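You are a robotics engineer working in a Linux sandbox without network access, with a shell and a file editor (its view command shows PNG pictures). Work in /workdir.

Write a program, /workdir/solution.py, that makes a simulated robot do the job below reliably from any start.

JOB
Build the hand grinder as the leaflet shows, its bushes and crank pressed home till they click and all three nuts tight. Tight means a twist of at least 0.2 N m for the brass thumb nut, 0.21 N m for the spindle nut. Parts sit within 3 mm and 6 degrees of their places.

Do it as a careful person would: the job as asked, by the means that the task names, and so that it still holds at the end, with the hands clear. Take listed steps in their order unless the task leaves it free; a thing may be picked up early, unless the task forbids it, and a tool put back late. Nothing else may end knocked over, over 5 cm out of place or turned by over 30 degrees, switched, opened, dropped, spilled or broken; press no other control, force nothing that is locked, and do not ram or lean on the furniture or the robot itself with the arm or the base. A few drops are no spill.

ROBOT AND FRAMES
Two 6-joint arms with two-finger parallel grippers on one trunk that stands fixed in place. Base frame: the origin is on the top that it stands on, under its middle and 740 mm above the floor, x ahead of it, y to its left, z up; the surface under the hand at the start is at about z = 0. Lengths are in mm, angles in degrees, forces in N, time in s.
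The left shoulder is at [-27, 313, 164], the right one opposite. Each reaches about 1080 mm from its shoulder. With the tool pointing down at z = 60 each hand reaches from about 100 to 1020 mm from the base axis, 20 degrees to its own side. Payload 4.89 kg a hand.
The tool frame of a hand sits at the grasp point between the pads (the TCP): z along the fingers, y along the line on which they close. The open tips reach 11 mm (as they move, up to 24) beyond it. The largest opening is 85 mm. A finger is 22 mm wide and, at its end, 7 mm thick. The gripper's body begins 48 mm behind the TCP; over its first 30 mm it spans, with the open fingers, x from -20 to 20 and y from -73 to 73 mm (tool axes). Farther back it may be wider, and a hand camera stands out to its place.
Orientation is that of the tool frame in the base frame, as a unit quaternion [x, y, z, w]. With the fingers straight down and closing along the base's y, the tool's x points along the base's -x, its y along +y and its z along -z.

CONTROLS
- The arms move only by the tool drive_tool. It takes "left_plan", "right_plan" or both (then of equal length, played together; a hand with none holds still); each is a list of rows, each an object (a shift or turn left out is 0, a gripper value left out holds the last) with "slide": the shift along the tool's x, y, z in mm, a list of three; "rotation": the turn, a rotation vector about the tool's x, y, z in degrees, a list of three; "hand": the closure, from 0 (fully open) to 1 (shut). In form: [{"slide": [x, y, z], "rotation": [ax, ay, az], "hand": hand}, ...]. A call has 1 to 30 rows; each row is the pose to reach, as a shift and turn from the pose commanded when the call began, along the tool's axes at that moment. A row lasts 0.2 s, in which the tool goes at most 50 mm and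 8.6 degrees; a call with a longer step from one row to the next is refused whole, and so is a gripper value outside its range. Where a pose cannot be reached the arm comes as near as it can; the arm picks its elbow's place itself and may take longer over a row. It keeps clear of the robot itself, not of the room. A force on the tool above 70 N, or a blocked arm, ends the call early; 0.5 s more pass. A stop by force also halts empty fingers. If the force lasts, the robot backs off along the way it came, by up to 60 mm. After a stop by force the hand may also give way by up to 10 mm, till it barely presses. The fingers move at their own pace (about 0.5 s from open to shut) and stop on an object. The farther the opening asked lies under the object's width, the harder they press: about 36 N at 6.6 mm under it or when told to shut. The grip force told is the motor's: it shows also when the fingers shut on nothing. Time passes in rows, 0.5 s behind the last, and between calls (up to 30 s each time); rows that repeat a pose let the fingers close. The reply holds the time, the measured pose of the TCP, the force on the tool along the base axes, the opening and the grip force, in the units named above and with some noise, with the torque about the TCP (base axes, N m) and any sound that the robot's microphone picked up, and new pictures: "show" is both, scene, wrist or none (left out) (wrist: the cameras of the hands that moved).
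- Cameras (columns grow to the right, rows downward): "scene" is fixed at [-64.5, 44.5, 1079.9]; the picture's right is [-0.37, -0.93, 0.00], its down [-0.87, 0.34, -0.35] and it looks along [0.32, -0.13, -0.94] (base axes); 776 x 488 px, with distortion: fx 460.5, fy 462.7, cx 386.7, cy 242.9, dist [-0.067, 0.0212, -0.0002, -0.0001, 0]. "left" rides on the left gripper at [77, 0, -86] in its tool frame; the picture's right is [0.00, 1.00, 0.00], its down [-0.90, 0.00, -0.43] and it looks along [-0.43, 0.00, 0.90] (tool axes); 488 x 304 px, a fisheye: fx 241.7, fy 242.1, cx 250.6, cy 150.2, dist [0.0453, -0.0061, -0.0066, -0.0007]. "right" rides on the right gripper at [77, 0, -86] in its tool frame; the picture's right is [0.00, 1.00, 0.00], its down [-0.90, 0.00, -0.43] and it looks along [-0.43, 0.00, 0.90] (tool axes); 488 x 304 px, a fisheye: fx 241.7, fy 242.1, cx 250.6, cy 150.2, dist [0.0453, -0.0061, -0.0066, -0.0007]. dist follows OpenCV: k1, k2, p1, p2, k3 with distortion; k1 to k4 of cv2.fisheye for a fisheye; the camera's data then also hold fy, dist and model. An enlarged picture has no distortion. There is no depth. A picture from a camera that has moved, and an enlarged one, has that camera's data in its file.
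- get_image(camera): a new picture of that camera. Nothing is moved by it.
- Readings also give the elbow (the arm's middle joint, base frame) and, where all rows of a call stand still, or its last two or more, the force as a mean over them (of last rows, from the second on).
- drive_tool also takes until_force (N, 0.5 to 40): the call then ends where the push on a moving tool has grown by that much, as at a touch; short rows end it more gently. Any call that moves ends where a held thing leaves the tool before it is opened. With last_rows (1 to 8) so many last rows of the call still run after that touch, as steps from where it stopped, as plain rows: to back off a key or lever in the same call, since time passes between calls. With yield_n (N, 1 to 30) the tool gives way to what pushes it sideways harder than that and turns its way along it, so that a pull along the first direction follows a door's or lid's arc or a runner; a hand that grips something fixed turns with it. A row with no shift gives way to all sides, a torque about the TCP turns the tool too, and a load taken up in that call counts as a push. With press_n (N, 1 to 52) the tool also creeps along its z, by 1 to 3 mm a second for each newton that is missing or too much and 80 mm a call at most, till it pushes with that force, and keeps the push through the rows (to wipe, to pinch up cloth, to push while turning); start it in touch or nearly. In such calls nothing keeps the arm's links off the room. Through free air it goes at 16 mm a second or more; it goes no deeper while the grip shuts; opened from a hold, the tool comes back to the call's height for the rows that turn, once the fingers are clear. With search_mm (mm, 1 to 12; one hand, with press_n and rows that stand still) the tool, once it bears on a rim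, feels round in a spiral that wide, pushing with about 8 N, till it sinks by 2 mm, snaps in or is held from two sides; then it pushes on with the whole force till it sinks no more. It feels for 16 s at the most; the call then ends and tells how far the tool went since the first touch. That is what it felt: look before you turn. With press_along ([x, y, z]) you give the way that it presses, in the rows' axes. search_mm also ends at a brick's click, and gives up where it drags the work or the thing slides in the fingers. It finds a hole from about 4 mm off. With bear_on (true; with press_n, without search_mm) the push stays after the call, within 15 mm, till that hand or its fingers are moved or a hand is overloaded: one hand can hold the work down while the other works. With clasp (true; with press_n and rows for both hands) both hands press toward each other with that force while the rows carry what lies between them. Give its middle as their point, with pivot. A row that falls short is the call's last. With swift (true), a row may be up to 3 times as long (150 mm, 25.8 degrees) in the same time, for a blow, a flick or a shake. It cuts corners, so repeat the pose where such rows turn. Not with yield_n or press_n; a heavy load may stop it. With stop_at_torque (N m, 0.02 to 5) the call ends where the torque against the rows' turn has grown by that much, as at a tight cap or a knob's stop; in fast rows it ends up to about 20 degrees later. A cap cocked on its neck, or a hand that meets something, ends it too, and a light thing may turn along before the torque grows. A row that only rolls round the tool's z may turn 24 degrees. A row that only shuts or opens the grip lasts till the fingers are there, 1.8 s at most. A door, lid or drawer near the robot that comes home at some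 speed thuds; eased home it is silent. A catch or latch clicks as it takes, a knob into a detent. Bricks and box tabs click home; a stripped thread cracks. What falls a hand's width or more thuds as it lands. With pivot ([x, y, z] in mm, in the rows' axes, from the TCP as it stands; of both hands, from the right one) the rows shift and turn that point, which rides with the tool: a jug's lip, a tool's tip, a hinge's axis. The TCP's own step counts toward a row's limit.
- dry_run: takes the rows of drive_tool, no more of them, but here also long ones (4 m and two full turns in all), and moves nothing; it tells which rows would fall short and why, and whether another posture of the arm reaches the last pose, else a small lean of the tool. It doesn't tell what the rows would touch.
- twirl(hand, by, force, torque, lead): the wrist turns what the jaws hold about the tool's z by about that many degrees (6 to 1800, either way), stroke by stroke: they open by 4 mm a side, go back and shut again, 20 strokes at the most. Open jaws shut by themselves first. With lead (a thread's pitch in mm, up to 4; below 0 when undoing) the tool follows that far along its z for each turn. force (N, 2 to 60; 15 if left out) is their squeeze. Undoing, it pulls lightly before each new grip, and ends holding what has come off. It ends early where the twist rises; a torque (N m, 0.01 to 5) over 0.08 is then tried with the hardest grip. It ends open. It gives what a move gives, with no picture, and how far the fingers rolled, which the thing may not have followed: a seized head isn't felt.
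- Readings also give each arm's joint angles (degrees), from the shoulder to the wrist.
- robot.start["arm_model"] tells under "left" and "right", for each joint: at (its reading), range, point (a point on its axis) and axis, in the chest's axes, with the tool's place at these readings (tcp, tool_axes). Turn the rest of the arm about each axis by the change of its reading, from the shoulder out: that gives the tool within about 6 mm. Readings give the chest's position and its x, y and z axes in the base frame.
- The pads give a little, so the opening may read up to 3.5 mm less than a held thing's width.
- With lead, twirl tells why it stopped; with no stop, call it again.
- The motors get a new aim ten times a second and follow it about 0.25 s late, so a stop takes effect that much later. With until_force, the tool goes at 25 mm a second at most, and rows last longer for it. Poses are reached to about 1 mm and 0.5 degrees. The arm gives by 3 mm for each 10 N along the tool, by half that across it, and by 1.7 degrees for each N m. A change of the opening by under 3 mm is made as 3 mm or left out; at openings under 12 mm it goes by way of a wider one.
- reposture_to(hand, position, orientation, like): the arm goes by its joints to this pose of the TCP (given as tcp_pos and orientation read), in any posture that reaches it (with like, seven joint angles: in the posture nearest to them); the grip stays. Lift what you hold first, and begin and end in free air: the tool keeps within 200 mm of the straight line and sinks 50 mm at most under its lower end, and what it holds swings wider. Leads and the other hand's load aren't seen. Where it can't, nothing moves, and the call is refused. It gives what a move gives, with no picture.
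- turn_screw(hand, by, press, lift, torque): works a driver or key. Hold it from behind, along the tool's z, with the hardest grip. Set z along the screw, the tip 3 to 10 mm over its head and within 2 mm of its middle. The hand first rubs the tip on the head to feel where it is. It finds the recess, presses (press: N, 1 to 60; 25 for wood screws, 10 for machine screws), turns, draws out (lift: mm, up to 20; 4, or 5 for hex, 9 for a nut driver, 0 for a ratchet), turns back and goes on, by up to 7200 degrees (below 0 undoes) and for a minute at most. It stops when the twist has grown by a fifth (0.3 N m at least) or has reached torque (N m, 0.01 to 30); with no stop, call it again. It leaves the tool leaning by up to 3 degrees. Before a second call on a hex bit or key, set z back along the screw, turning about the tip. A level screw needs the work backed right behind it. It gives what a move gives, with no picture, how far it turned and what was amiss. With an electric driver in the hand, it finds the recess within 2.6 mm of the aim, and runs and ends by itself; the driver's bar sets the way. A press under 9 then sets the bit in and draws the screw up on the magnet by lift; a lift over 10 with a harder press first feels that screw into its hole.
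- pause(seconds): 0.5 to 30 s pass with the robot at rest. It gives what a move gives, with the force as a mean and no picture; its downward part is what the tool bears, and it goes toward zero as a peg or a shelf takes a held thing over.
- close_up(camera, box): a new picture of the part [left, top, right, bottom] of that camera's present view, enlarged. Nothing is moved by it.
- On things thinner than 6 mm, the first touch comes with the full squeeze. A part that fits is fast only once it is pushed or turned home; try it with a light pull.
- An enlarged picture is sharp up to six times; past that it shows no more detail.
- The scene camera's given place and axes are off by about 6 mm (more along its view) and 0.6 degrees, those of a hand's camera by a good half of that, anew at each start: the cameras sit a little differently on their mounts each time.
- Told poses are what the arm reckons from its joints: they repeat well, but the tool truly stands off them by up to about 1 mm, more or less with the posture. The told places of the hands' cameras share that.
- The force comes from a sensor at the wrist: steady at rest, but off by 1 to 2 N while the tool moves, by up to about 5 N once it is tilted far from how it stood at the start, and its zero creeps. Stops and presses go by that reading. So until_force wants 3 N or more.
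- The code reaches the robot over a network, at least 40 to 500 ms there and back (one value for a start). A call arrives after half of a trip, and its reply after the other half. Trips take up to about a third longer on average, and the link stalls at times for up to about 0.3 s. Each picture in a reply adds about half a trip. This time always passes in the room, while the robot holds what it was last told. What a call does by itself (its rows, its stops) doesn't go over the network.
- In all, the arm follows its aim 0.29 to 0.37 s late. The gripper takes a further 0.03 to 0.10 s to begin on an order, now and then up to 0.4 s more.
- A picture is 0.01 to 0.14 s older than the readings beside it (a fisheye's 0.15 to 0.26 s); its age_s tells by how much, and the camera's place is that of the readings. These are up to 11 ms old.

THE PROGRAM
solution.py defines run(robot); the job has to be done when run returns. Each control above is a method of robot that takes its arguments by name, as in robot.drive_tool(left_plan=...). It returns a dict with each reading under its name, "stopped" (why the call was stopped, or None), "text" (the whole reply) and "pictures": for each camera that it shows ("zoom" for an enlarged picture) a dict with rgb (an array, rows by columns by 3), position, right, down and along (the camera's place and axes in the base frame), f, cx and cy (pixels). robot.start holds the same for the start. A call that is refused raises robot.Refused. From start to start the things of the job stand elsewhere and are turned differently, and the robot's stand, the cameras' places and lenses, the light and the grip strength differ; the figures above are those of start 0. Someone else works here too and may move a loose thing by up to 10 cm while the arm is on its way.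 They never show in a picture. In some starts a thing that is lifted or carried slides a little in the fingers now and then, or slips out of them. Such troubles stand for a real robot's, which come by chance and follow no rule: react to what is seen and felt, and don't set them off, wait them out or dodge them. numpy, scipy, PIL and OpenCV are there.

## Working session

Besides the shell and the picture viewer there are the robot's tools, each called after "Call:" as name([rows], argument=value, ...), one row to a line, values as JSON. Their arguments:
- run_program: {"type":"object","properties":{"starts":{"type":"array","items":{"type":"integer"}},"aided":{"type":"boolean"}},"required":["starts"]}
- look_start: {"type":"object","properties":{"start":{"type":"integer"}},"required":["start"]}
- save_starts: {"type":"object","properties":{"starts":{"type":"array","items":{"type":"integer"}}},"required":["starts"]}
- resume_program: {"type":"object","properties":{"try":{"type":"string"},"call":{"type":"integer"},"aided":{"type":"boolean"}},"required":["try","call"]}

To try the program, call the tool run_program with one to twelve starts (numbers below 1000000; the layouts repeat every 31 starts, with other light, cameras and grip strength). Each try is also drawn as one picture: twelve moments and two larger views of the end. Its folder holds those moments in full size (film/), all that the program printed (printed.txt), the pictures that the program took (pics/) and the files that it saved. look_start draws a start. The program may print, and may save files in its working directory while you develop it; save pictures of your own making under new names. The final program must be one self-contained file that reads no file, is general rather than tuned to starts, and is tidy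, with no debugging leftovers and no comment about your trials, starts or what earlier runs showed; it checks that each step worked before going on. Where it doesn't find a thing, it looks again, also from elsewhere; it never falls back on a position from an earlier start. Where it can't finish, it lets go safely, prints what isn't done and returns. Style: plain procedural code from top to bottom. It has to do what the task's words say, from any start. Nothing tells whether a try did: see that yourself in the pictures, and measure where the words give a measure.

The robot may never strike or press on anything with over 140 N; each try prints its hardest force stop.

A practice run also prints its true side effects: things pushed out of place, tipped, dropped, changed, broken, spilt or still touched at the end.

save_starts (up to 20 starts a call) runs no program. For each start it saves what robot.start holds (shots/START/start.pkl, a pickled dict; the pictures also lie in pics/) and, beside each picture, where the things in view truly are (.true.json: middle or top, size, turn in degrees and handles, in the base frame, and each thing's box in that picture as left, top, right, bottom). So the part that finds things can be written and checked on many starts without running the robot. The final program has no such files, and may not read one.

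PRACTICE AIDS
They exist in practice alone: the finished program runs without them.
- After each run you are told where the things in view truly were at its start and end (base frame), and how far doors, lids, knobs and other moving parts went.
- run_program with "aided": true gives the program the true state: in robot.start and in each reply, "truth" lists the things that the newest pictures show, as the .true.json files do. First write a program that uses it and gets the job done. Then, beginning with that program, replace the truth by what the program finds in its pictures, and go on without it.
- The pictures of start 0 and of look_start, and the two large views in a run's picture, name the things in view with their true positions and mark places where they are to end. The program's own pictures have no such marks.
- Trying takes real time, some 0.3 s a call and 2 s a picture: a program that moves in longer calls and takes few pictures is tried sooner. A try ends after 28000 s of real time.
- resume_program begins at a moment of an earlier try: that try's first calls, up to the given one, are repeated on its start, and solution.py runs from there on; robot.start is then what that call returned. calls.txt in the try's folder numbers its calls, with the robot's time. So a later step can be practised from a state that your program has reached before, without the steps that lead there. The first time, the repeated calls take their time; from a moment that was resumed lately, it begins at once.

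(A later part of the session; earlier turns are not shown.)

```bash
cd /workdir; cat src/20_arm.py src/30_fit.py src/50_measure.py
```

```text
# ------------------------------------------------------------------ the hand and the arm

CAMERA_MOUNT = np.array([[0, -0.9026, -0.4305, 77], [1, 0, 0, 0], [0, -0.4305, 0.9026, -86], [0, 0, 0, 1.0]])
WRIST_SHAPE = [rod(38.5, -200, -98, "grey"), bar(13, 18, -124, -82, "grey", -43),
               bar(19, 15, -118, -83, "grey", 81), bar(15, 8, -128, -104, "grey", 52)]


def tip_reach(gap):
    """How far the finger tips stand beyond the tool point at this opening."""
    return np.sqrt(57.5 ** 2 - (gap / 2 - 5.7) ** 2) - 33.0


def hand_shape(gap):
    """The palm, fingers and links of a hand, in the tool frame."""
    tip, inner = tip_reach(gap), gap / 2
    shape = [bar(19, 20, -62, -48, "grey"), bar(19, 42, -100, -62, "grey")]
    for side in (-1, 1):
        shape += [bar(11, 3.5, tip - 37.5, tip, "grey", y=side * (inner + 3.5)),
                  bar(8, 3, tip - 40, tip - 6, "grey", y=side * (inner + 9.5)),
                  bar(14, 9.5, tip - 44, tip - 37.5, "grey", y=side * (inner + 10.5))]
        for k in range(5):
            inside = inner + 1 + (6 - inner) * k / 4.5
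            outside = inner + 33 + (38 - inner) * min(k / 3.5, 1) * (inner < 38)
            low, high = np.array([k + 1, k]) / 5 * (-50 - tip) + tip - 44
            shape.append(bar(15.5 if k == 0 else 19.5, (outside - inside) / 2, low, high, "grey",
                             y=side * (outside + inside) / 2))
    return shape


SIDE = {"left": 1, "right": -1}
OTHER = {"left": "right", "right": "left"}
UP = np.array([0.0, 0.0, 1.0])
SHOULDER, UPPER_ARM, FOREARM, WRIST_ASIDE, WRIST_AHEAD, TOOL_LENGTH = 164.0, 425.0, 392.0, 134.0, 100.0, 242.0


def foot(hand):
    return np.array([60.0, 420.0 * SIDE[hand], 0.0])


def pointing_down(position, yaw, pitch=0.0):
    """A tool pose whose camera looks toward yaw; a pitch of 25.5 makes it look straight down."""
    return frame(position, (0, 0, yaw)) @ frame(turn=(0, 180 + pitch, 0))


def arm_axes(hand, swing):
    c, s = np.cos(np.radians(swing)), np.sin(np.radians(swing))
    return np.array([c, s, 0.0]), SIDE[hand] * np.array([s, -c, 0.0])


def posture(hand, tool):
    """The arm's swing, its wrist's reach and height, and the wrist's nod, lean and roll."""
    along = tool[:3, 2]
    wrist = tool[:3, 3] - TOOL_LENGTH * along - foot(hand)
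    reach = np.sqrt(max(wrist[0] ** 2 + wrist[1] ** 2 - WRIST_ASIDE ** 2, 1.0))
    swing = wrap(heading(wrist) + SIDE[hand] * heading((reach, WRIST_ASIDE)))
    ahead, aside = arm_axes(hand, swing)
    nod = np.arctan2(-along @ ahead, -along[2])
    back = np.sin(nod) * UP - np.cos(nod) * ahead
    roll = heading((tool[:3, 0] @ back, -SIDE[hand] * np.cross(back, tool[:3, 0]) @ along))
    return np.array([swing, reach, wrist[2], np.degrees(nod), np.degrees(np.arcsin(along @ aside)), roll])


def tool_of(hand, stance):
    """The tool pose of a posture."""
    ahead, aside = arm_axes(hand, stance[0])
    nod, lean, roll = np.radians(stance[3:])
    back = np.sin(nod) * UP - np.cos(nod) * ahead
    along = -np.cos(lean) * (np.sin(nod) * ahead + np.cos(nod) * UP) + np.sin(lean) * aside
    across = np.cos(roll) * back - SIDE[hand] * np.sin(roll) * np.cross(along, back)
    tool = np.eye(4)
    tool[:3, :3] = np.c_[across, np.cross(along, across), along]
    tool[:3, 3] = foot(hand) + stance[1] * ahead + WRIST_ASIDE * aside + stance[2] * UP + TOOL_LENGTH * along
    return tool


def joints(stance):
    """The angles of shoulder, elbow and first wrist joint in a posture, and the arm's stretch."""
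    nod = np.radians(stance[3])
    out, up = stance[1] - WRIST_AHEAD * np.cos(nod), stance[2] - SHOULDER + WRIST_AHEAD * np.sin(nod)
    bend = np.arccos(np.clip((out ** 2 + up ** 2 - UPPER_ARM ** 2 - FOREARM ** 2) / (2 * UPPER_ARM * FOREARM), -1, 1))
    lift = np.arctan2(out, up) - np.arctan2(FOREARM * np.sin(bend), UPPER_ARM + FOREARM * np.cos(bend))
    return np.degrees(lift), np.degrees(bend), np.degrees(lift + bend - nod), np.hypot(out, up)


def links(hand, stance):
    """The arm as a chain of balls: rows of x, y, z, radius."""
    ahead, aside = arm_axes(hand, stance[0])
    lift, bend = np.radians(joints(stance)[:2])
    shoulder = foot(hand) + SHOULDER * UP
    elbow = shoulder + UPPER_ARM * (np.sin(lift) * ahead + np.cos(lift) * UP)
    fore = elbow + FOREARM * (np.sin(lift + bend) * ahead + np.cos(lift + bend) * UP)
    tool = tool_of(hand, stance)
    wrist = tool[:3, 3] - TOOL_LENGTH * tool[:3, 2]
    pieces = [(foot(hand), shoulder, 62, 4), (shoulder, shoulder + 165 * aside, 60, 6),
              (shoulder + 138 * aside, elbow + 138 * aside, 56, 9), (elbow + 165 * aside, elbow, 60, 4),
              (elbow, fore, 44, 10), (fore - 20 * aside, fore + WRIST_ASIDE * aside, 42, 5),
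              (fore + WRIST_ASIDE * aside, wrist, 42, 3), (wrist - 25 * tool[:3, 2], wrist + 60 * tool[:3, 2], 42, 3)]
    return np.vstack([np.c_[np.linspace(a, b, count), np.full(count, radius)] for a, b, radius, count in pieces])


# ------------------------------------------------------------------ fitting shapes to pictures
# A view is an undistorted picture with its camera's pose and the hand that is in it.


def project(view, points):
    local = apply(inverse(view["pose"]), points)
    return local[:, :2] / np.maximum(local[:, 2:], 1.0) * view["f"] + view["centre"]


def on_level(view, pixels, z):
    """Where the rays through these pixels meet the level plane at height z."""
    rays = np.c_[(np.atleast_2d(pixels) - view["centre"]) / view["f"], np.ones(len(np.atleast_2d(pixels)))]
    rays = rays @ view["pose"][:3, :3].T
    eye = view["pose"][:3, 3]
    return eye + rays * ((z - eye[2]) / np.minimum(rays[:, 2], -0.05))[:, None]


def in_sight(view, points, blockers):
    """Which points lie inside the picture and behind none of the (shape, pose) blockers."""
    pixels = project(view, points)
    seen = np.all((pixels > 4) & (pixels < np.array(view["smooth"].shape[1::-1]) - 5), axis=1)
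    for shape, pose in list(blockers) + view["blockers"]:
        back = inverse(pose)
        seen[seen] = ~hidden(shape, apply(back, points[seen]), apply(back, view["pose"][:3, 3]))
    return seen


def edges(view, shape, pose, others=()):
    """The points of a shape's edges that the view shows, and their tangents, in the shape's frame."""
    eye = apply(inverse(pose), view["pose"][:3, 3])
    step = 3.0 * size(eye) / view["f"]
    points, tangents, probes = [], [], []
    for prism in shape:
        ring, along = tooth_outline(prism) if prism["teeth"] else outline(prism, step)
        facing = prism["high"] if eye[2] > prism["high"] else prism["low"]
        for z in (facing,) if prism["teeth"] or prism["colour"] == "bore" else (prism["low"], prism["high"]):
            points.append(at_height(ring, z))
            tangents.append(at_height(along, 0))
            probes.append(points[-1] + (0, 0, (0.9 if z == prism["high"] else -0.9) * (prism["colour"] == "bore")))
        if prism["teeth"] or prism["colour"] == "bore":
            continue
        to_eye = eye[:2] - prism["at"]
        if prism["corner"] == 0:
            feet = prism["half"] * np.array([(1, 1), (1, -1), (-1, 1), (-1, -1)])
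        elif prism["corner"] == prism["half"].max() < size(to_eye):
            angle = np.arctan2(to_eye[1], to_eye[0]) + np.arccos(prism["corner"] / size(to_eye)) * np.array([-1, 1])
            feet = prism["corner"] * np.c_[np.cos(angle), np.sin(angle)]
        else:
            continue
        count = int(min(40, (prism["high"] - prism["low"]) * size(to_eye) / size(eye) / step))
        for z in prism["low"] + (np.arange(count) + 0.5) / max(count, 1) * (prism["high"] - prism["low"]):
            points.append(at_height(feet + prism["at"], z))
            tangents.append(np.tile([0.0, 0.0, 1.0], (len(feet), 1)))
            probes.append(points[-1])
    seen = in_sight(view, apply(pose, np.vstack(probes)), [(shape, pose)] + list(others))
    return np.vstack(points)[seen], np.vstack(tangents)[seen]


def pixels_and_normals(view, points, tangents):
    pixels = project(view, points)
    along = project(view, points + 0.2 * tangents) - pixels
    along /= np.maximum(np.hypot(along[:, 0], along[:, 1]), 1e-9)[:, None]
    return pixels, np.c_[-along[:, 1], along[:, 0]]


def sample(image, pixels):
    pixels = pixels.astype(np.float32)
    return cv2.remap(image, pixels[..., 0], pixels[..., 1], cv2.INTER_LINEAR, borderMode=cv2.BORDER_REPLICATE)


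def contrast(view, pixels, normals, reach):
    """How sharply the colour changes across each edge point, at offsets of -reach..reach pixels."""
    offsets = np.arange(-reach - 0.5, reach + 1.0)
    profile = sample(view["smooth"], pixels[:, None] + offsets[None, :, None] * normals[:, None])
    return np.linalg.norm(np.diff(profile, axis=1), axis=2) / (profile.mean((1, 2))[:, None] + 30)


def nearest_edges(view, pixels, normals, spread):
    """For each edge point the offset of the likeliest edge in the picture, and the trust in it."""
    reach = int(2.5 * spread) + 2
    slope = contrast(view, pixels, normals, reach)
    before, middle, after = slope[:, :-2], slope[:, 1:-1], slope[:, 2:]
    offset = np.arange(1 - reach, reach) + 0.5 * (after - before) / np.maximum(2 * middle - before - after, 1e-6)
    offset = np.clip(offset, -reach, reach)
    trust = middle ** 2 / (middle ** 2 + view["faint"] ** 2) * np.exp(-0.5 * (offset / spread) ** 2)
    trust[(middle < before) | (middle < after)] = 0
    best = (np.arange(len(pixels)), trust.argmax(1))
    return offset[best], trust[best]


def support(view, shape, pose, others=()):
    """The share of the shape's visible edges that the picture bears out."""
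    points, tangents = edges(view, shape, pose, others)
    if len(points) < 12:
        return 0.0
    pixels, normals = pixels_and_normals(view, apply(pose, points), tangents @ pose[:3, :3].T)
    spread = np.hypot(1.0, 0.3 * view["f"] / size(pose[:3, 3] - view["pose"][:3, 3]))
    return float(nearest_edges(view, pixels, normals, spread)[1].mean())


def slide_to_edges(view, shape, pose, axes, reach, others=()):
    """Tries all shifts of up to reach along two axes and gives the pose whose edges agree best."""
    points, tangents = edges(view, shape, pose, others)
    if len(points) < 12:
        return pose
    keep = slice(None, None, 1 + len(points) // 400)
    points, tangents = apply(pose, points[keep]), tangents[keep] @ pose[:3, :3].T
    pixels, normals = pixels_and_normals(view, points, tangents)
    rates = np.array([((project(view, points + axis) - pixels) * normals).sum(1) for axis in axes])
    span = int(reach * np.hypot(*rates).max()) + 2
    slope = contrast(view, pixels, normals, span)
    slope = slope ** 2 / (slope ** 2 + 4 * view["faint"] ** 2)
    steps = np.linspace(-reach, reach, 2 * min(span, 40) + 1)
    shifts = np.array([(a, b) for a in steps for b in steps if np.hypot(a, b) <= reach])
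    columns = np.clip(np.rint(shifts @ rates).astype(int) + span, 0, 2 * span)
    return frame(shifts[slope[np.arange(len(points)), columns].mean(1).argmax()] @ np.array(axes)) @ pose


def fit(views, shape, pose, give, axes=None, others=(), spreads=(3, 2, 1.5, 1, 1)):
    """Draws a shape onto the edges in the views; give is its freedom along and about the axes."""
    axes = np.eye(3) if axes is None else axes
    middle = np.mean([np.r_[p["at"], (p["low"] + p["high"]) / 2] for p in shape], axis=0)
    moved = np.zeros(6)
    for round_, spread in enumerate(spreads):
        if round_ % 3 == 0:
            shown = [(view, *edges(view, shape, pose, others)) for view in views]
        centre = apply(pose, middle)
        normal_matrix = np.diag(1.0 / np.maximum(give, 1e-4) ** 2)
        pull = -normal_matrix @ moved
        for view, points, tangents in shown:
            if len(points) < 6:
                continue
            points = apply(pose, points)
            pixels, normals = pixels_and_normals(view, points, tangents @ pose[:3, :3].T)
            offset, trust = nearest_edges(view, pixels, normals, spread)
            rate = np.array([((project(view, points + 0.1 * axis) - pixels) * normals).sum(1) * 10
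                             for axis in axes.T]).T
            rate = np.c_[rate, np.cross((points - centre) @ axes, rate) * np.pi / 180]
            error = np.hypot(0.8, 0.15 * view["f"] / size(centre - view["pose"][:3, 3]))
            trust *= 25 / (trust.sum() + 40) / error ** 2
            normal_matrix += rate.T @ (rate * trust[:, None])
            pull += rate.T @ (offset * trust)
        change = np.linalg.solve(normal_matrix, pull)
        moved += change
        pose = frame(centre + axes @ change[:3], axes @ change[3:]) @ frame(-centre) @ pose
    return pose



# ------------------------------------------------------------------ measuring


def new_thing(name, pose, shape=None):
    return {"name": name, "pose": pose, "shape": [dict(prism) for prism in shape or SHAPES[name]]}


def neighbours(thing):
    """The shapes and poses of the things that may hide this one."""
    middle, radius = bulk(thing)
    return [(other["shape"], other["pose"]) for other in THINGS if other is not thing and other["name"] in SHAPES
            and size(bulk(other)[0] - middle) < radius + bulk(other)[1] + 40]


def read_teeth(views, thing, others):
    """Turns each wheel of a thing so that its teeth lie on those in the views."""
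    for prism in thing["shape"]:
        if not prism["teeth"]:
            continue
        turns = np.linspace(0, 360 / prism["teeth"], 36, endpoint=False)
        scores = np.zeros(len(turns))
        ring, along = (at_height(xy, z) for xy, z in zip(tooth_outline(prism), (prism["high"], 0)))
        for view in views:
            seen = in_sight(view, apply(thing["pose"], ring), [(thing["shape"], thing["pose"])] + others)
            for k, turn in enumerate(turns if seen.sum() > 20 else ()):
                pose = thing["pose"] @ frame((*prism["at"], 0), (0, 0, turn)) @ frame((*-prism["at"], 0))
                pixels, normals = pixels_and_normals(view, apply(pose, ring[seen]), along[seen] @ pose[:3, :3].T)
                slope = contrast(view, pixels, normals, 1).mean(1)
                scores[k] += (slope / (slope + 2 * view["faint"])).sum()
        prism["phase"] += turns[(2 * scores + np.roll(scores, 1) + np.roll(scores, -1)).argmax()]


def measure(views, thing, reach, give):
    """Puts a thing where the views show it, at most reach away; gives how well they bear it out."""
    others, shape = neighbours(thing), thing["shape"]
    if reach:
        thing["pose"] = slide_to_edges(views[0], shape, thing["pose"], np.eye(3)[:2], reach, others)
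    for _ in range(2 if any(prism["teeth"] for prism in shape) else 1):
        read_teeth(views, thing, others)
        thing["pose"] = fit(views, shape, thing["pose"], np.array(give), others=others)
    return min(support(view, shape, thing["pose"], others) for view in views)


def calibrate(robot, hand, thing):
    """Finds how the camera sits on a hand, from views of one thing from all round."""
    arm, views = ARMS[hand], []
    middle, radius = bulk(thing)
    middle = middle * (1, 1, 0.4)
    swing = posture(hand, pointing_down(middle, 0))[0]
    turns = (-135, -80, -25, 30, 85, 140)
    if posture(hand, arm["tool"])[5] * SIDE[hand] > 0:
        turns = turns[::-1]
    for turn, above in zip(turns, (22, 4, 22, 4, 22, 4)):
        tools = [viewpoint(middle, far, swing + turn + more, 25.5 + above - pitch, above)
                 for pitch in (0, 15, -15, 30) for far in (140 + radius, 220 + radius) for more in (0, -20, 20)]
        if go_to_one(robot, hand, tools):
            views.append(look(robot, hand, middle, radius))
    matches, others, shape = [], neighbours(thing), thing["shape"]
    for view in views:
        pose = slide_to_edges(view, shape, thing["pose"], np.eye(3)[:2], 14, others)
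        pose = fit([view], shape, pose, np.array([5, 5, 5, 1, 1, 3]), others=others, spreads=(5, 4, 3, 3, 2, 1.5, 1, 1))
        if support(view, shape, pose, others) > 0.3:
            points, tangents = edges(view, shape, pose, others)
            pixels, normals = pixels_and_normals(view, apply(pose, points), tangents @ pose[:3, :3].T)
            offset, trust = nearest_edges(view, pixels, normals, 1.0)
            matches.append((view, points, pixels + offset[:, None] * normals, normals * np.sqrt(trust)[:, None]))
    if len(matches) < 3:
        return False

    def misfit(x):
        pose, mount = frame((*x[6:8], 0)) @ thing["pose"] @ frame(turn=(0, 0, x[8])), CAMERA_MOUNT @ frame(x[:3], x[3:6])
        errors = [((project({**view, "pose": view["tool"] @ mount}, apply(pose, points)) - pixels) * normals).sum(1)
                  for view, points, pixels, normals in matches]
        return np.concatenate(errors + [x / (1.5, 1.5, 2.5, 0.2, 0.2, 0.2, 9, 9, 9)])

    best = least_squares(misfit, np.zeros(9), loss="soft_l1")
    if np.median(np.abs(best.fun)) > 1.0:
        return False
    arm.update(mount=CAMERA_MOUNT @ frame(best.x[:3], best.x[3:6]), slack=1.5)
    thing["pose"] = frame((*best.x[6:8], 0)) @ thing["pose"] @ frame(turn=(0, 0, best.x[8]))
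    return True
```

```bash
cd /workdir; cat src/40_move.py
```

```text
# ------------------------------------------------------------------ keeping clear
# A thing is a dict with a name, a shape and a pose. A load is a thing and its pose in the tool frame.

ARMS = {}
THINGS = []
MAST = {"name": "mast", "pose": np.eye(4),
        "shape": [rod(46, 0, 60, "grey", -5), bar(100, 28, 60, 120, "grey", -50), bar(70, 34, 120, 900, "grey", -85)]}
AMPLE = 30.0


class Trouble(Exception):
    """A step can't be done."""


class Slipped(Exception):
    """A part has left the fingers."""


@lru_cache(maxsize=None)
def hand_skin(gap):
    return np.vstack([skin(hand_shape(gap)[2:], 5), skin(hand_shape(gap)[:2] + WRIST_SHAPE, 11)])


@lru_cache(maxsize=None)
def part_skin(name):
    return skin(SHAPES[name], 5)


def bulk(thing):
    """The middle and the radius of a ball round a thing."""
    if "ball" not in thing:
        low = np.min([np.r_[p["at"] - p["half"], p["low"]] for p in thing["shape"]], axis=0)
        high = np.max([np.r_[p["at"] + p["half"], p["high"]] for p in thing["shape"]], axis=0)
        thing["ball"] = (low + high) / 2, size(high - low) / 2
    return apply(thing["pose"], thing["ball"][0]), thing["ball"][1]


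def room_at(points, radii, things):
    """The least distance between balls and things, up to AMPLE."""
    least, radii = AMPLE, np.broadcast_to(radii, len(points))
    low, high = points.min(0) - radii.max() - AMPLE, points.max(0) + radii.max() + AMPLE
    for thing in things:
        middle, radius = bulk(thing)
        if size(np.clip(middle, low, high) - middle) < radius:
            near = ((points - middle) ** 2).sum(1) < (radius + radii + least) ** 2
            if near.any():
                local = apply(inverse(thing["pose"]), points[near])
                least = min(least, (distance(thing["shape"], local) - radii[near]).min())
    return least


def named(name):
    return [thing for thing in THINGS if thing["name"] == name]


def standing(*but):
    """The things that no hand holds, without these."""
    left_out = list(but) + [arm["load"][0] for arm in ARMS.values() if arm["load"]]
    return [thing for thing in THINGS if not any(thing is other for other in left_out)]


def hand_points(tool, gap, load=None):
    points = hand_skin(round(gap))
    return apply(tool, np.vstack([points, apply(load[1], part_skin(load[0]["name"]))]) if load else points)


def lowest(tool, gap, load=None):
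    return hand_points(tool, gap, load)[:, 2].min()


def arm_balls(hand, tool):
    """An arm with its hand as balls."""
    round_hand = np.c_[apply(tool, [(0, 0, -10), (0, 0, -90), (60, 0, -100), (0, 0, -150)]), [60, 75, 45, 45]]
    return np.vstack([links(hand, posture(hand, tool)), round_hand])


def arm_room(hand, tool, other=None):
    """How far an arm keeps from its limits, itself, the other arm and the things; below 0 it can't go there."""
    stance = posture(hand, tool)
    lift, bend, tip, stretch = joints(stance)
    spare = min(160 - abs(stance[0]), 90 + lift, 105 - lift, 157.5 - bend, tip + 60, 265 - tip,
                65 - abs(stance[4]), 168 - abs(stance[5]))
    least = min(stance[1] - 110, 2 * (808 - stretch), 3 * spare)
    if least < 0:
        return least
    balls, points = links(hand, stance), apply(tool, hand_skin(60)[::12])
    mine = np.vstack([balls, np.c_[points, np.zeros(len(points))]])
    others = arm_balls(OTHER[hand], ARMS[OTHER[hand]]["aim"] if other is None else other)
    return min(least, (cdist(points, balls[:23, :3]) - balls[:23, 3]).min() - 12,
               (cdist(mine[:, :3], others[:, :3]) - others[:, 3] - mine[:, 3:]).min() - 20,
               room_at(mine[4:, :3], mine[4:, 3], [MAST, *named("wall")]), (balls[10:, 2] - balls[10:, 3]).min() - 15,
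               room_at(balls[4:, :3], balls[4:, 3], standing()) - 3)


# ------------------------------------------------------------------ moving
# An arm's "aim" is the pose last commanded and its "tool" the pose last measured.


def take_readings(reply):
    for hand, arm in ARMS.items():
        if hand + "_tcp_pos" in reply:
            turn = Rotation.from_quat(reply[hand + "_orientation"]).as_rotvec(degrees=True)
            arm.update(tool=frame(reply[hand + "_tcp_pos"], turn), gap=reply[hand + "_finger_gap"],
                       force=np.array(reply[hand + "_wrist_force"]), torque=np.array(reply[hand + "_ft_torque"]))
            if arm["load"]:
                arm["load"][0]["pose"] = arm["tool"] @ arm["load"][1]
    return reply


def rows_to(hand, poses):
    """The rows that lead through these poses; their turns run on past half a circle."""
    rows, last = [], np.zeros(3)
    for step in inverse(ARMS[hand]["aim"]) @ np.array(poses):
        turn = turn_of(step)
        last = min((turn, turn * (1 - 360 / max(size(turn), 1e-6))), key=lambda either: size(either - last))
        rows.append({"slide": step[:3, 3].tolist(), "rotation": last.tolist()})
    return rows


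def drive(robot, hand, rows, **options):
    """Plays rows and keeps track of the aim, which is drawn toward the measured pose."""
    arm = ARMS[hand]
    reply = take_readings(robot.drive_tool(**{hand + "_plan": rows}, **options))
    slide = rows[-1].get("slide", (0, 0, 0))
    aim = arm["aim"] @ frame(slide, rows[-1].get("rotation", (0, 0, 0)))
    shift, turn = arm["tool"][:3, 3] - aim[:3, 3], turn_of(arm["tool"] @ inverse(aim))
    trust = 0.2 if size(slide[:2]) > 10 else 0.0
    arm["aim"] = frame(turn=turn * np.where(np.abs(turn) > 0.6, 1, trust)) @ aim
    arm["aim"][:3, 3] = aim[:3, 3] + shift * np.where(np.abs(shift) > 1.1, 1, trust)
    if arm["load"] and arm["gap"] < 3:
        raise Slipped
    return reply


def apart(a, b):
    """The distance and the angle between two poses."""
    cosine = (np.trace(a[:3, :3].T @ b[:3, :3]) - 1) / 2
    return size(b[:3, 3] - a[:3, 3]), float(np.degrees(np.arccos(np.clip(cosine, -1, 1))))


def line(start, goal, step=40.0):
    """Poses on the straight way to a goal."""
    far, angle = apart(start, goal)
    count = max(1, int(np.ceil(max(far / step, angle / 7.5))))
    move = inverse(start) @ goal
    return [start @ frame(move[:3, 3] * k / count, turn_of(move) * k / count) for k in range(1, count + 1)]


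def sweep(hand, start, goal, step):
    """Poses on the way that changes the arm's posture evenly."""
    first, last = posture(hand, start), posture(hand, goal)
    shares = np.linspace(0, 1, 13)
    poses = [tool_of(hand, first + (last - first) * share) for share in shares]
    rows = np.cumsum([0] + [max(np.divide(apart(a, b), (step, 7.3))) + 1e-6 for a, b in zip(poses, poses[1:])])
    shares = np.interp(np.linspace(0, rows[-1], int(rows[-1]) + 2)[1:], rows, shares)
    return [tool_of(hand, first + (last - first) * share) for share in shares]


def route(hand, start, goal, gap, load=None):
    """A clear way to the goal, or None. A load is kept low, an empty hand above all that the bench may hold."""
    things, step = standing(*named("wall")), 26 if load else 44
    limit = min(arm_room(hand, start), arm_room(hand, goal), 0) - 1
    sagging = load and (load[0], inverse(start) @ raised(start, -8) @ load[1])

    def clear(tool, margin, *loads):
        return (all(room_at(hand_points(tool, gap, held), 0, things) >= margin for held in loads)
                and arm_room(hand, tool) >= limit)

    def lifted(poses):
        lows = np.array([lowest(tool, gap, load) for tool in poses])
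        gone = np.cumsum([0] + [size(b[:2, 3] - a[:2, 3]) for a, b in zip(poses, poses[1:])])
        ramp = np.minimum(lows[0] + 0.8 * gone, lows[-1] + 0.8 * (gone[-1] - gone))
        heights = np.full(len(lows), 22.0) if load else np.maximum(lows, np.minimum(ramp, 135))
        heights[[0, -1]] = lows[[0, -1]]
        for k, tool in enumerate(poses):
            while not clear(raised(tool, heights[k] - lows[k]), 8, load, *[sagging] * bool(load)):
                heights[k] += 8 + heights[k] / 12
                if heights[k] > 520:
                    return None
        heights = maximum_filter1d(heights, 3)
        poses = [raised(tool, rise) for tool, rise in zip(poses, heights - lows)]
        for end, above in ((start, poses[0]), (goal, poses[-1])):
            margin = min(room_at(hand_points(end, gap), 0, things), 8) - 1.5
            if not all(clear(tool, margin, None) for tool in line(end, above, 12)):
                return None
        if min(arm_room(hand, tool) for tool in poses) >= limit:
            return (heights + 30).sum(), [start] + poses + [goal]

    ways, aside = [], np.cross(UP, goal[:3, 3] - start[:3, 3])
    for bend in (0, 80, -80, 170, -170):
        middle = frame(bend * aside / max(size(aside), 200)) @ tool_of(hand, (posture(hand, start) + posture(hand, goal)) / 2)
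        way = lifted([start] + sweep(hand, start, middle, step) + sweep(hand, middle, goal, step))
        ways += [way] * bool(way)
        if ways and (not load or size(aside) < 120):
            break
    poses = min(ways, key=lambda way: way[0])[1] if ways else []
    return [tool for a, b in zip(poses, poses[1:]) if sum(apart(a, b)) > 0.01 for tool in line(a, b, step + 3)] or poses[-1:] or None


def reachable(robot, hand, poses):
    """Asks the robot whether the arm can follow these poses."""
    poses = poses[::-1][::1 + len(poses) // 30][::-1]
    try:
        return "fall short" not in robot.dry_run(**{hand + "_plan": rows_to(hand, poses)})["text"]
    except robot.Refused:
        return True


def follow(robot, hand, poses, **options):
    """Moves through the poses and comes to rest; gives the reason if the robot stopped short."""
    while poses:
        rows = rows_to(hand, poses[:22])
        poses = poses[22:]
        stopped = drive(robot, hand, rows + rows[-1:] * (not poses), **options)["stopped"]
        if stopped or poses and apart(ARMS[hand]["aim"], poses[0])[0] > 49.5:
            return stopped or "fell short"
    return None


def go_straight(robot, hand, goal, step=40.0, **options):
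    return follow(robot, hand, line(ARMS[hand]["aim"], goal, step), **options)


def travel(robot, hand, goal):
    """Goes to the goal by a clear way; tells whether the tool got there."""
    arm = ARMS[hand]
    poses = route(hand, arm["aim"], goal, arm["gap"], arm["load"])
    if poses is None or not reachable(robot, hand, poses) or follow(robot, hand, poses):
        return False
    if 1.2 < max(apart(arm["tool"], goal)) < 25:
        go_straight(robot, hand, goal)
    return max(apart(arm["tool"], goal)) < 3


def set_gap(robot, hand, gap, rows=2):
    return drive(robot, hand, [{"hand": float(np.clip(1 - gap / 85.4, 0, 1))}] * rows)


def parking(hand, spots):
    """Resting poses for an arm while the other works at these spots, the best first."""
    columns = np.vstack([np.linspace((*spot[:2], 100), (*spot[:2], 450), 5) for spot in spots])
    columns = np.vstack([columns, (columns + foot(OTHER[hand])) / 2 + (0, 0, 350)])
    tools = [tool_of(hand, np.array([SIDE[hand] * swing, reach, 610, 0, 0, 0]))
             for swing, reach in ((-35, 280), (-10, 280), (15, 280), (45, 360), (80, 420), (115, 420))]
    if lowest(ARMS[hand]["aim"], 85) > 150:
        tools.append(ARMS[hand]["aim"])

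    def merit(tool):
        balls = arm_balls(hand, tool)
        return min((cdist(columns, balls[:, :3]) - balls[:, 3]).min(), 190) - effort(hand, tool) / 2

    return sorted((tool for tool in tools if arm_room(hand, tool) > 0), key=merit, reverse=True) or [ARMS[hand]["aim"]]


def make_way(robot, hand, spots):
    """Gets the other arm out of the way of this hand's work at these spots."""
    other = OTHER[hand]
    for tool in parking(other, spots):
        if max(apart(tool, ARMS[other]["aim"])) < 5 or travel(robot, other, tool):
            return


# ------------------------------------------------------------------ looking


def body(hand, tool, other):
    """The robot as the balls that may block a hand's view."""
    mast = [(-5, 0, 20, 50)] + [(-60, 0, z, 70) for z in range(80, 700, 70)]
    return np.vstack([links(hand, posture(hand, tool))[:-6], arm_balls(OTHER[hand], other), mast])


def look(robot, hand, spot=None, radius=0.0):
    """An enlarged picture of a ball round a spot, or of all before the fingers."""
    arm = ARMS[hand]
    lens, pose = arm["lens"], arm["tool"] @ arm["mount"]
    middle, half = np.array([lens["cx"], 152.0]), 152.0
    if spot is not None:
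        ray = apply(inverse(pose), spot)
        off_axis = np.arctan2(size(ray[:2]), ray[2])
        middle = (lens["cx"], lens["cy"]) + lens["f"] * off_axis * ray[:2] / max(size(ray[:2]), 1e-6)
        half = np.clip(lens["f"] * np.arctan2(radius, size(ray)), 41, 152)
    middle = np.clip(middle, half, np.array(lens["rgb"].shape[1::-1]) - half)
    box = [int(round(edge)) for edge in (*(middle - half), *(middle + half))]
    picture = robot.close_up(camera=hand, box=box)["pictures"]["zoom"]
    return {"rgb": picture["rgb"], "smooth": cv2.GaussianBlur(picture["rgb"].astype(np.float32), (0, 0), 0.8),
            "pose": pose, "f": picture["f"], "centre": np.array([picture["cx"], picture["cy"]]), "faint": 0.035,
            "hand": hand, "tool": arm["tool"], "blockers": [(hand_shape(arm["gap"]), arm["tool"])],
            "balls": body(hand, arm["tool"], ARMS[OTHER[hand]]["tool"]), "slack": arm["slack"]}


def viewpoint(spot, far, yaw, slant, above=0.0):
    """The tool pose whose camera sees a spot from so far, slanted from the vertical, so many degrees above its axis."""
    tool = pointing_down((0, 0, 0), yaw, 25.5 + above - slant)
    camera = tool @ CAMERA_MOUNT
    ray = camera[:3, :3] @ (0, -np.sin(np.radians(above)), np.cos(np.radians(above)))
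    return frame(np.asarray(spot) - far * ray - camera[:3, 3]) @ tool


def effort(hand, tool):
    """About how many rows it takes the arm to get to a pose."""
    change = posture(hand, tool) - posture(hand, ARMS[hand]["aim"])
    return size(change / (5, 45, 45, 8, 8, 8))


def go_to_one(robot, hand, tools):
    """Goes to the first of these poses that has room and can be reached."""
    arm = ARMS[hand]
    clear = (tool for tool in tools if arm_room(hand, tool) > 8 and lowest(tool, arm["gap"], arm["load"]) > 15
             and room_at(hand_points(tool, arm["gap"], arm["load"]), 0, standing()) > 12)
    return any(travel(robot, hand, tool) for tool in islice(clear, 6))


def wake(robot):
    """Starts afresh from what the robot tells at the start."""
    THINGS.clear()
    for hand in SIDE:
        ARMS[hand] = {"mount": CAMERA_MOUNT, "lens": robot.start["pictures"][hand], "load": None, "slack": 4.0}
    take_readings(robot.start)
    for arm in ARMS.values():
        arm["aim"] = arm["tool"]
```

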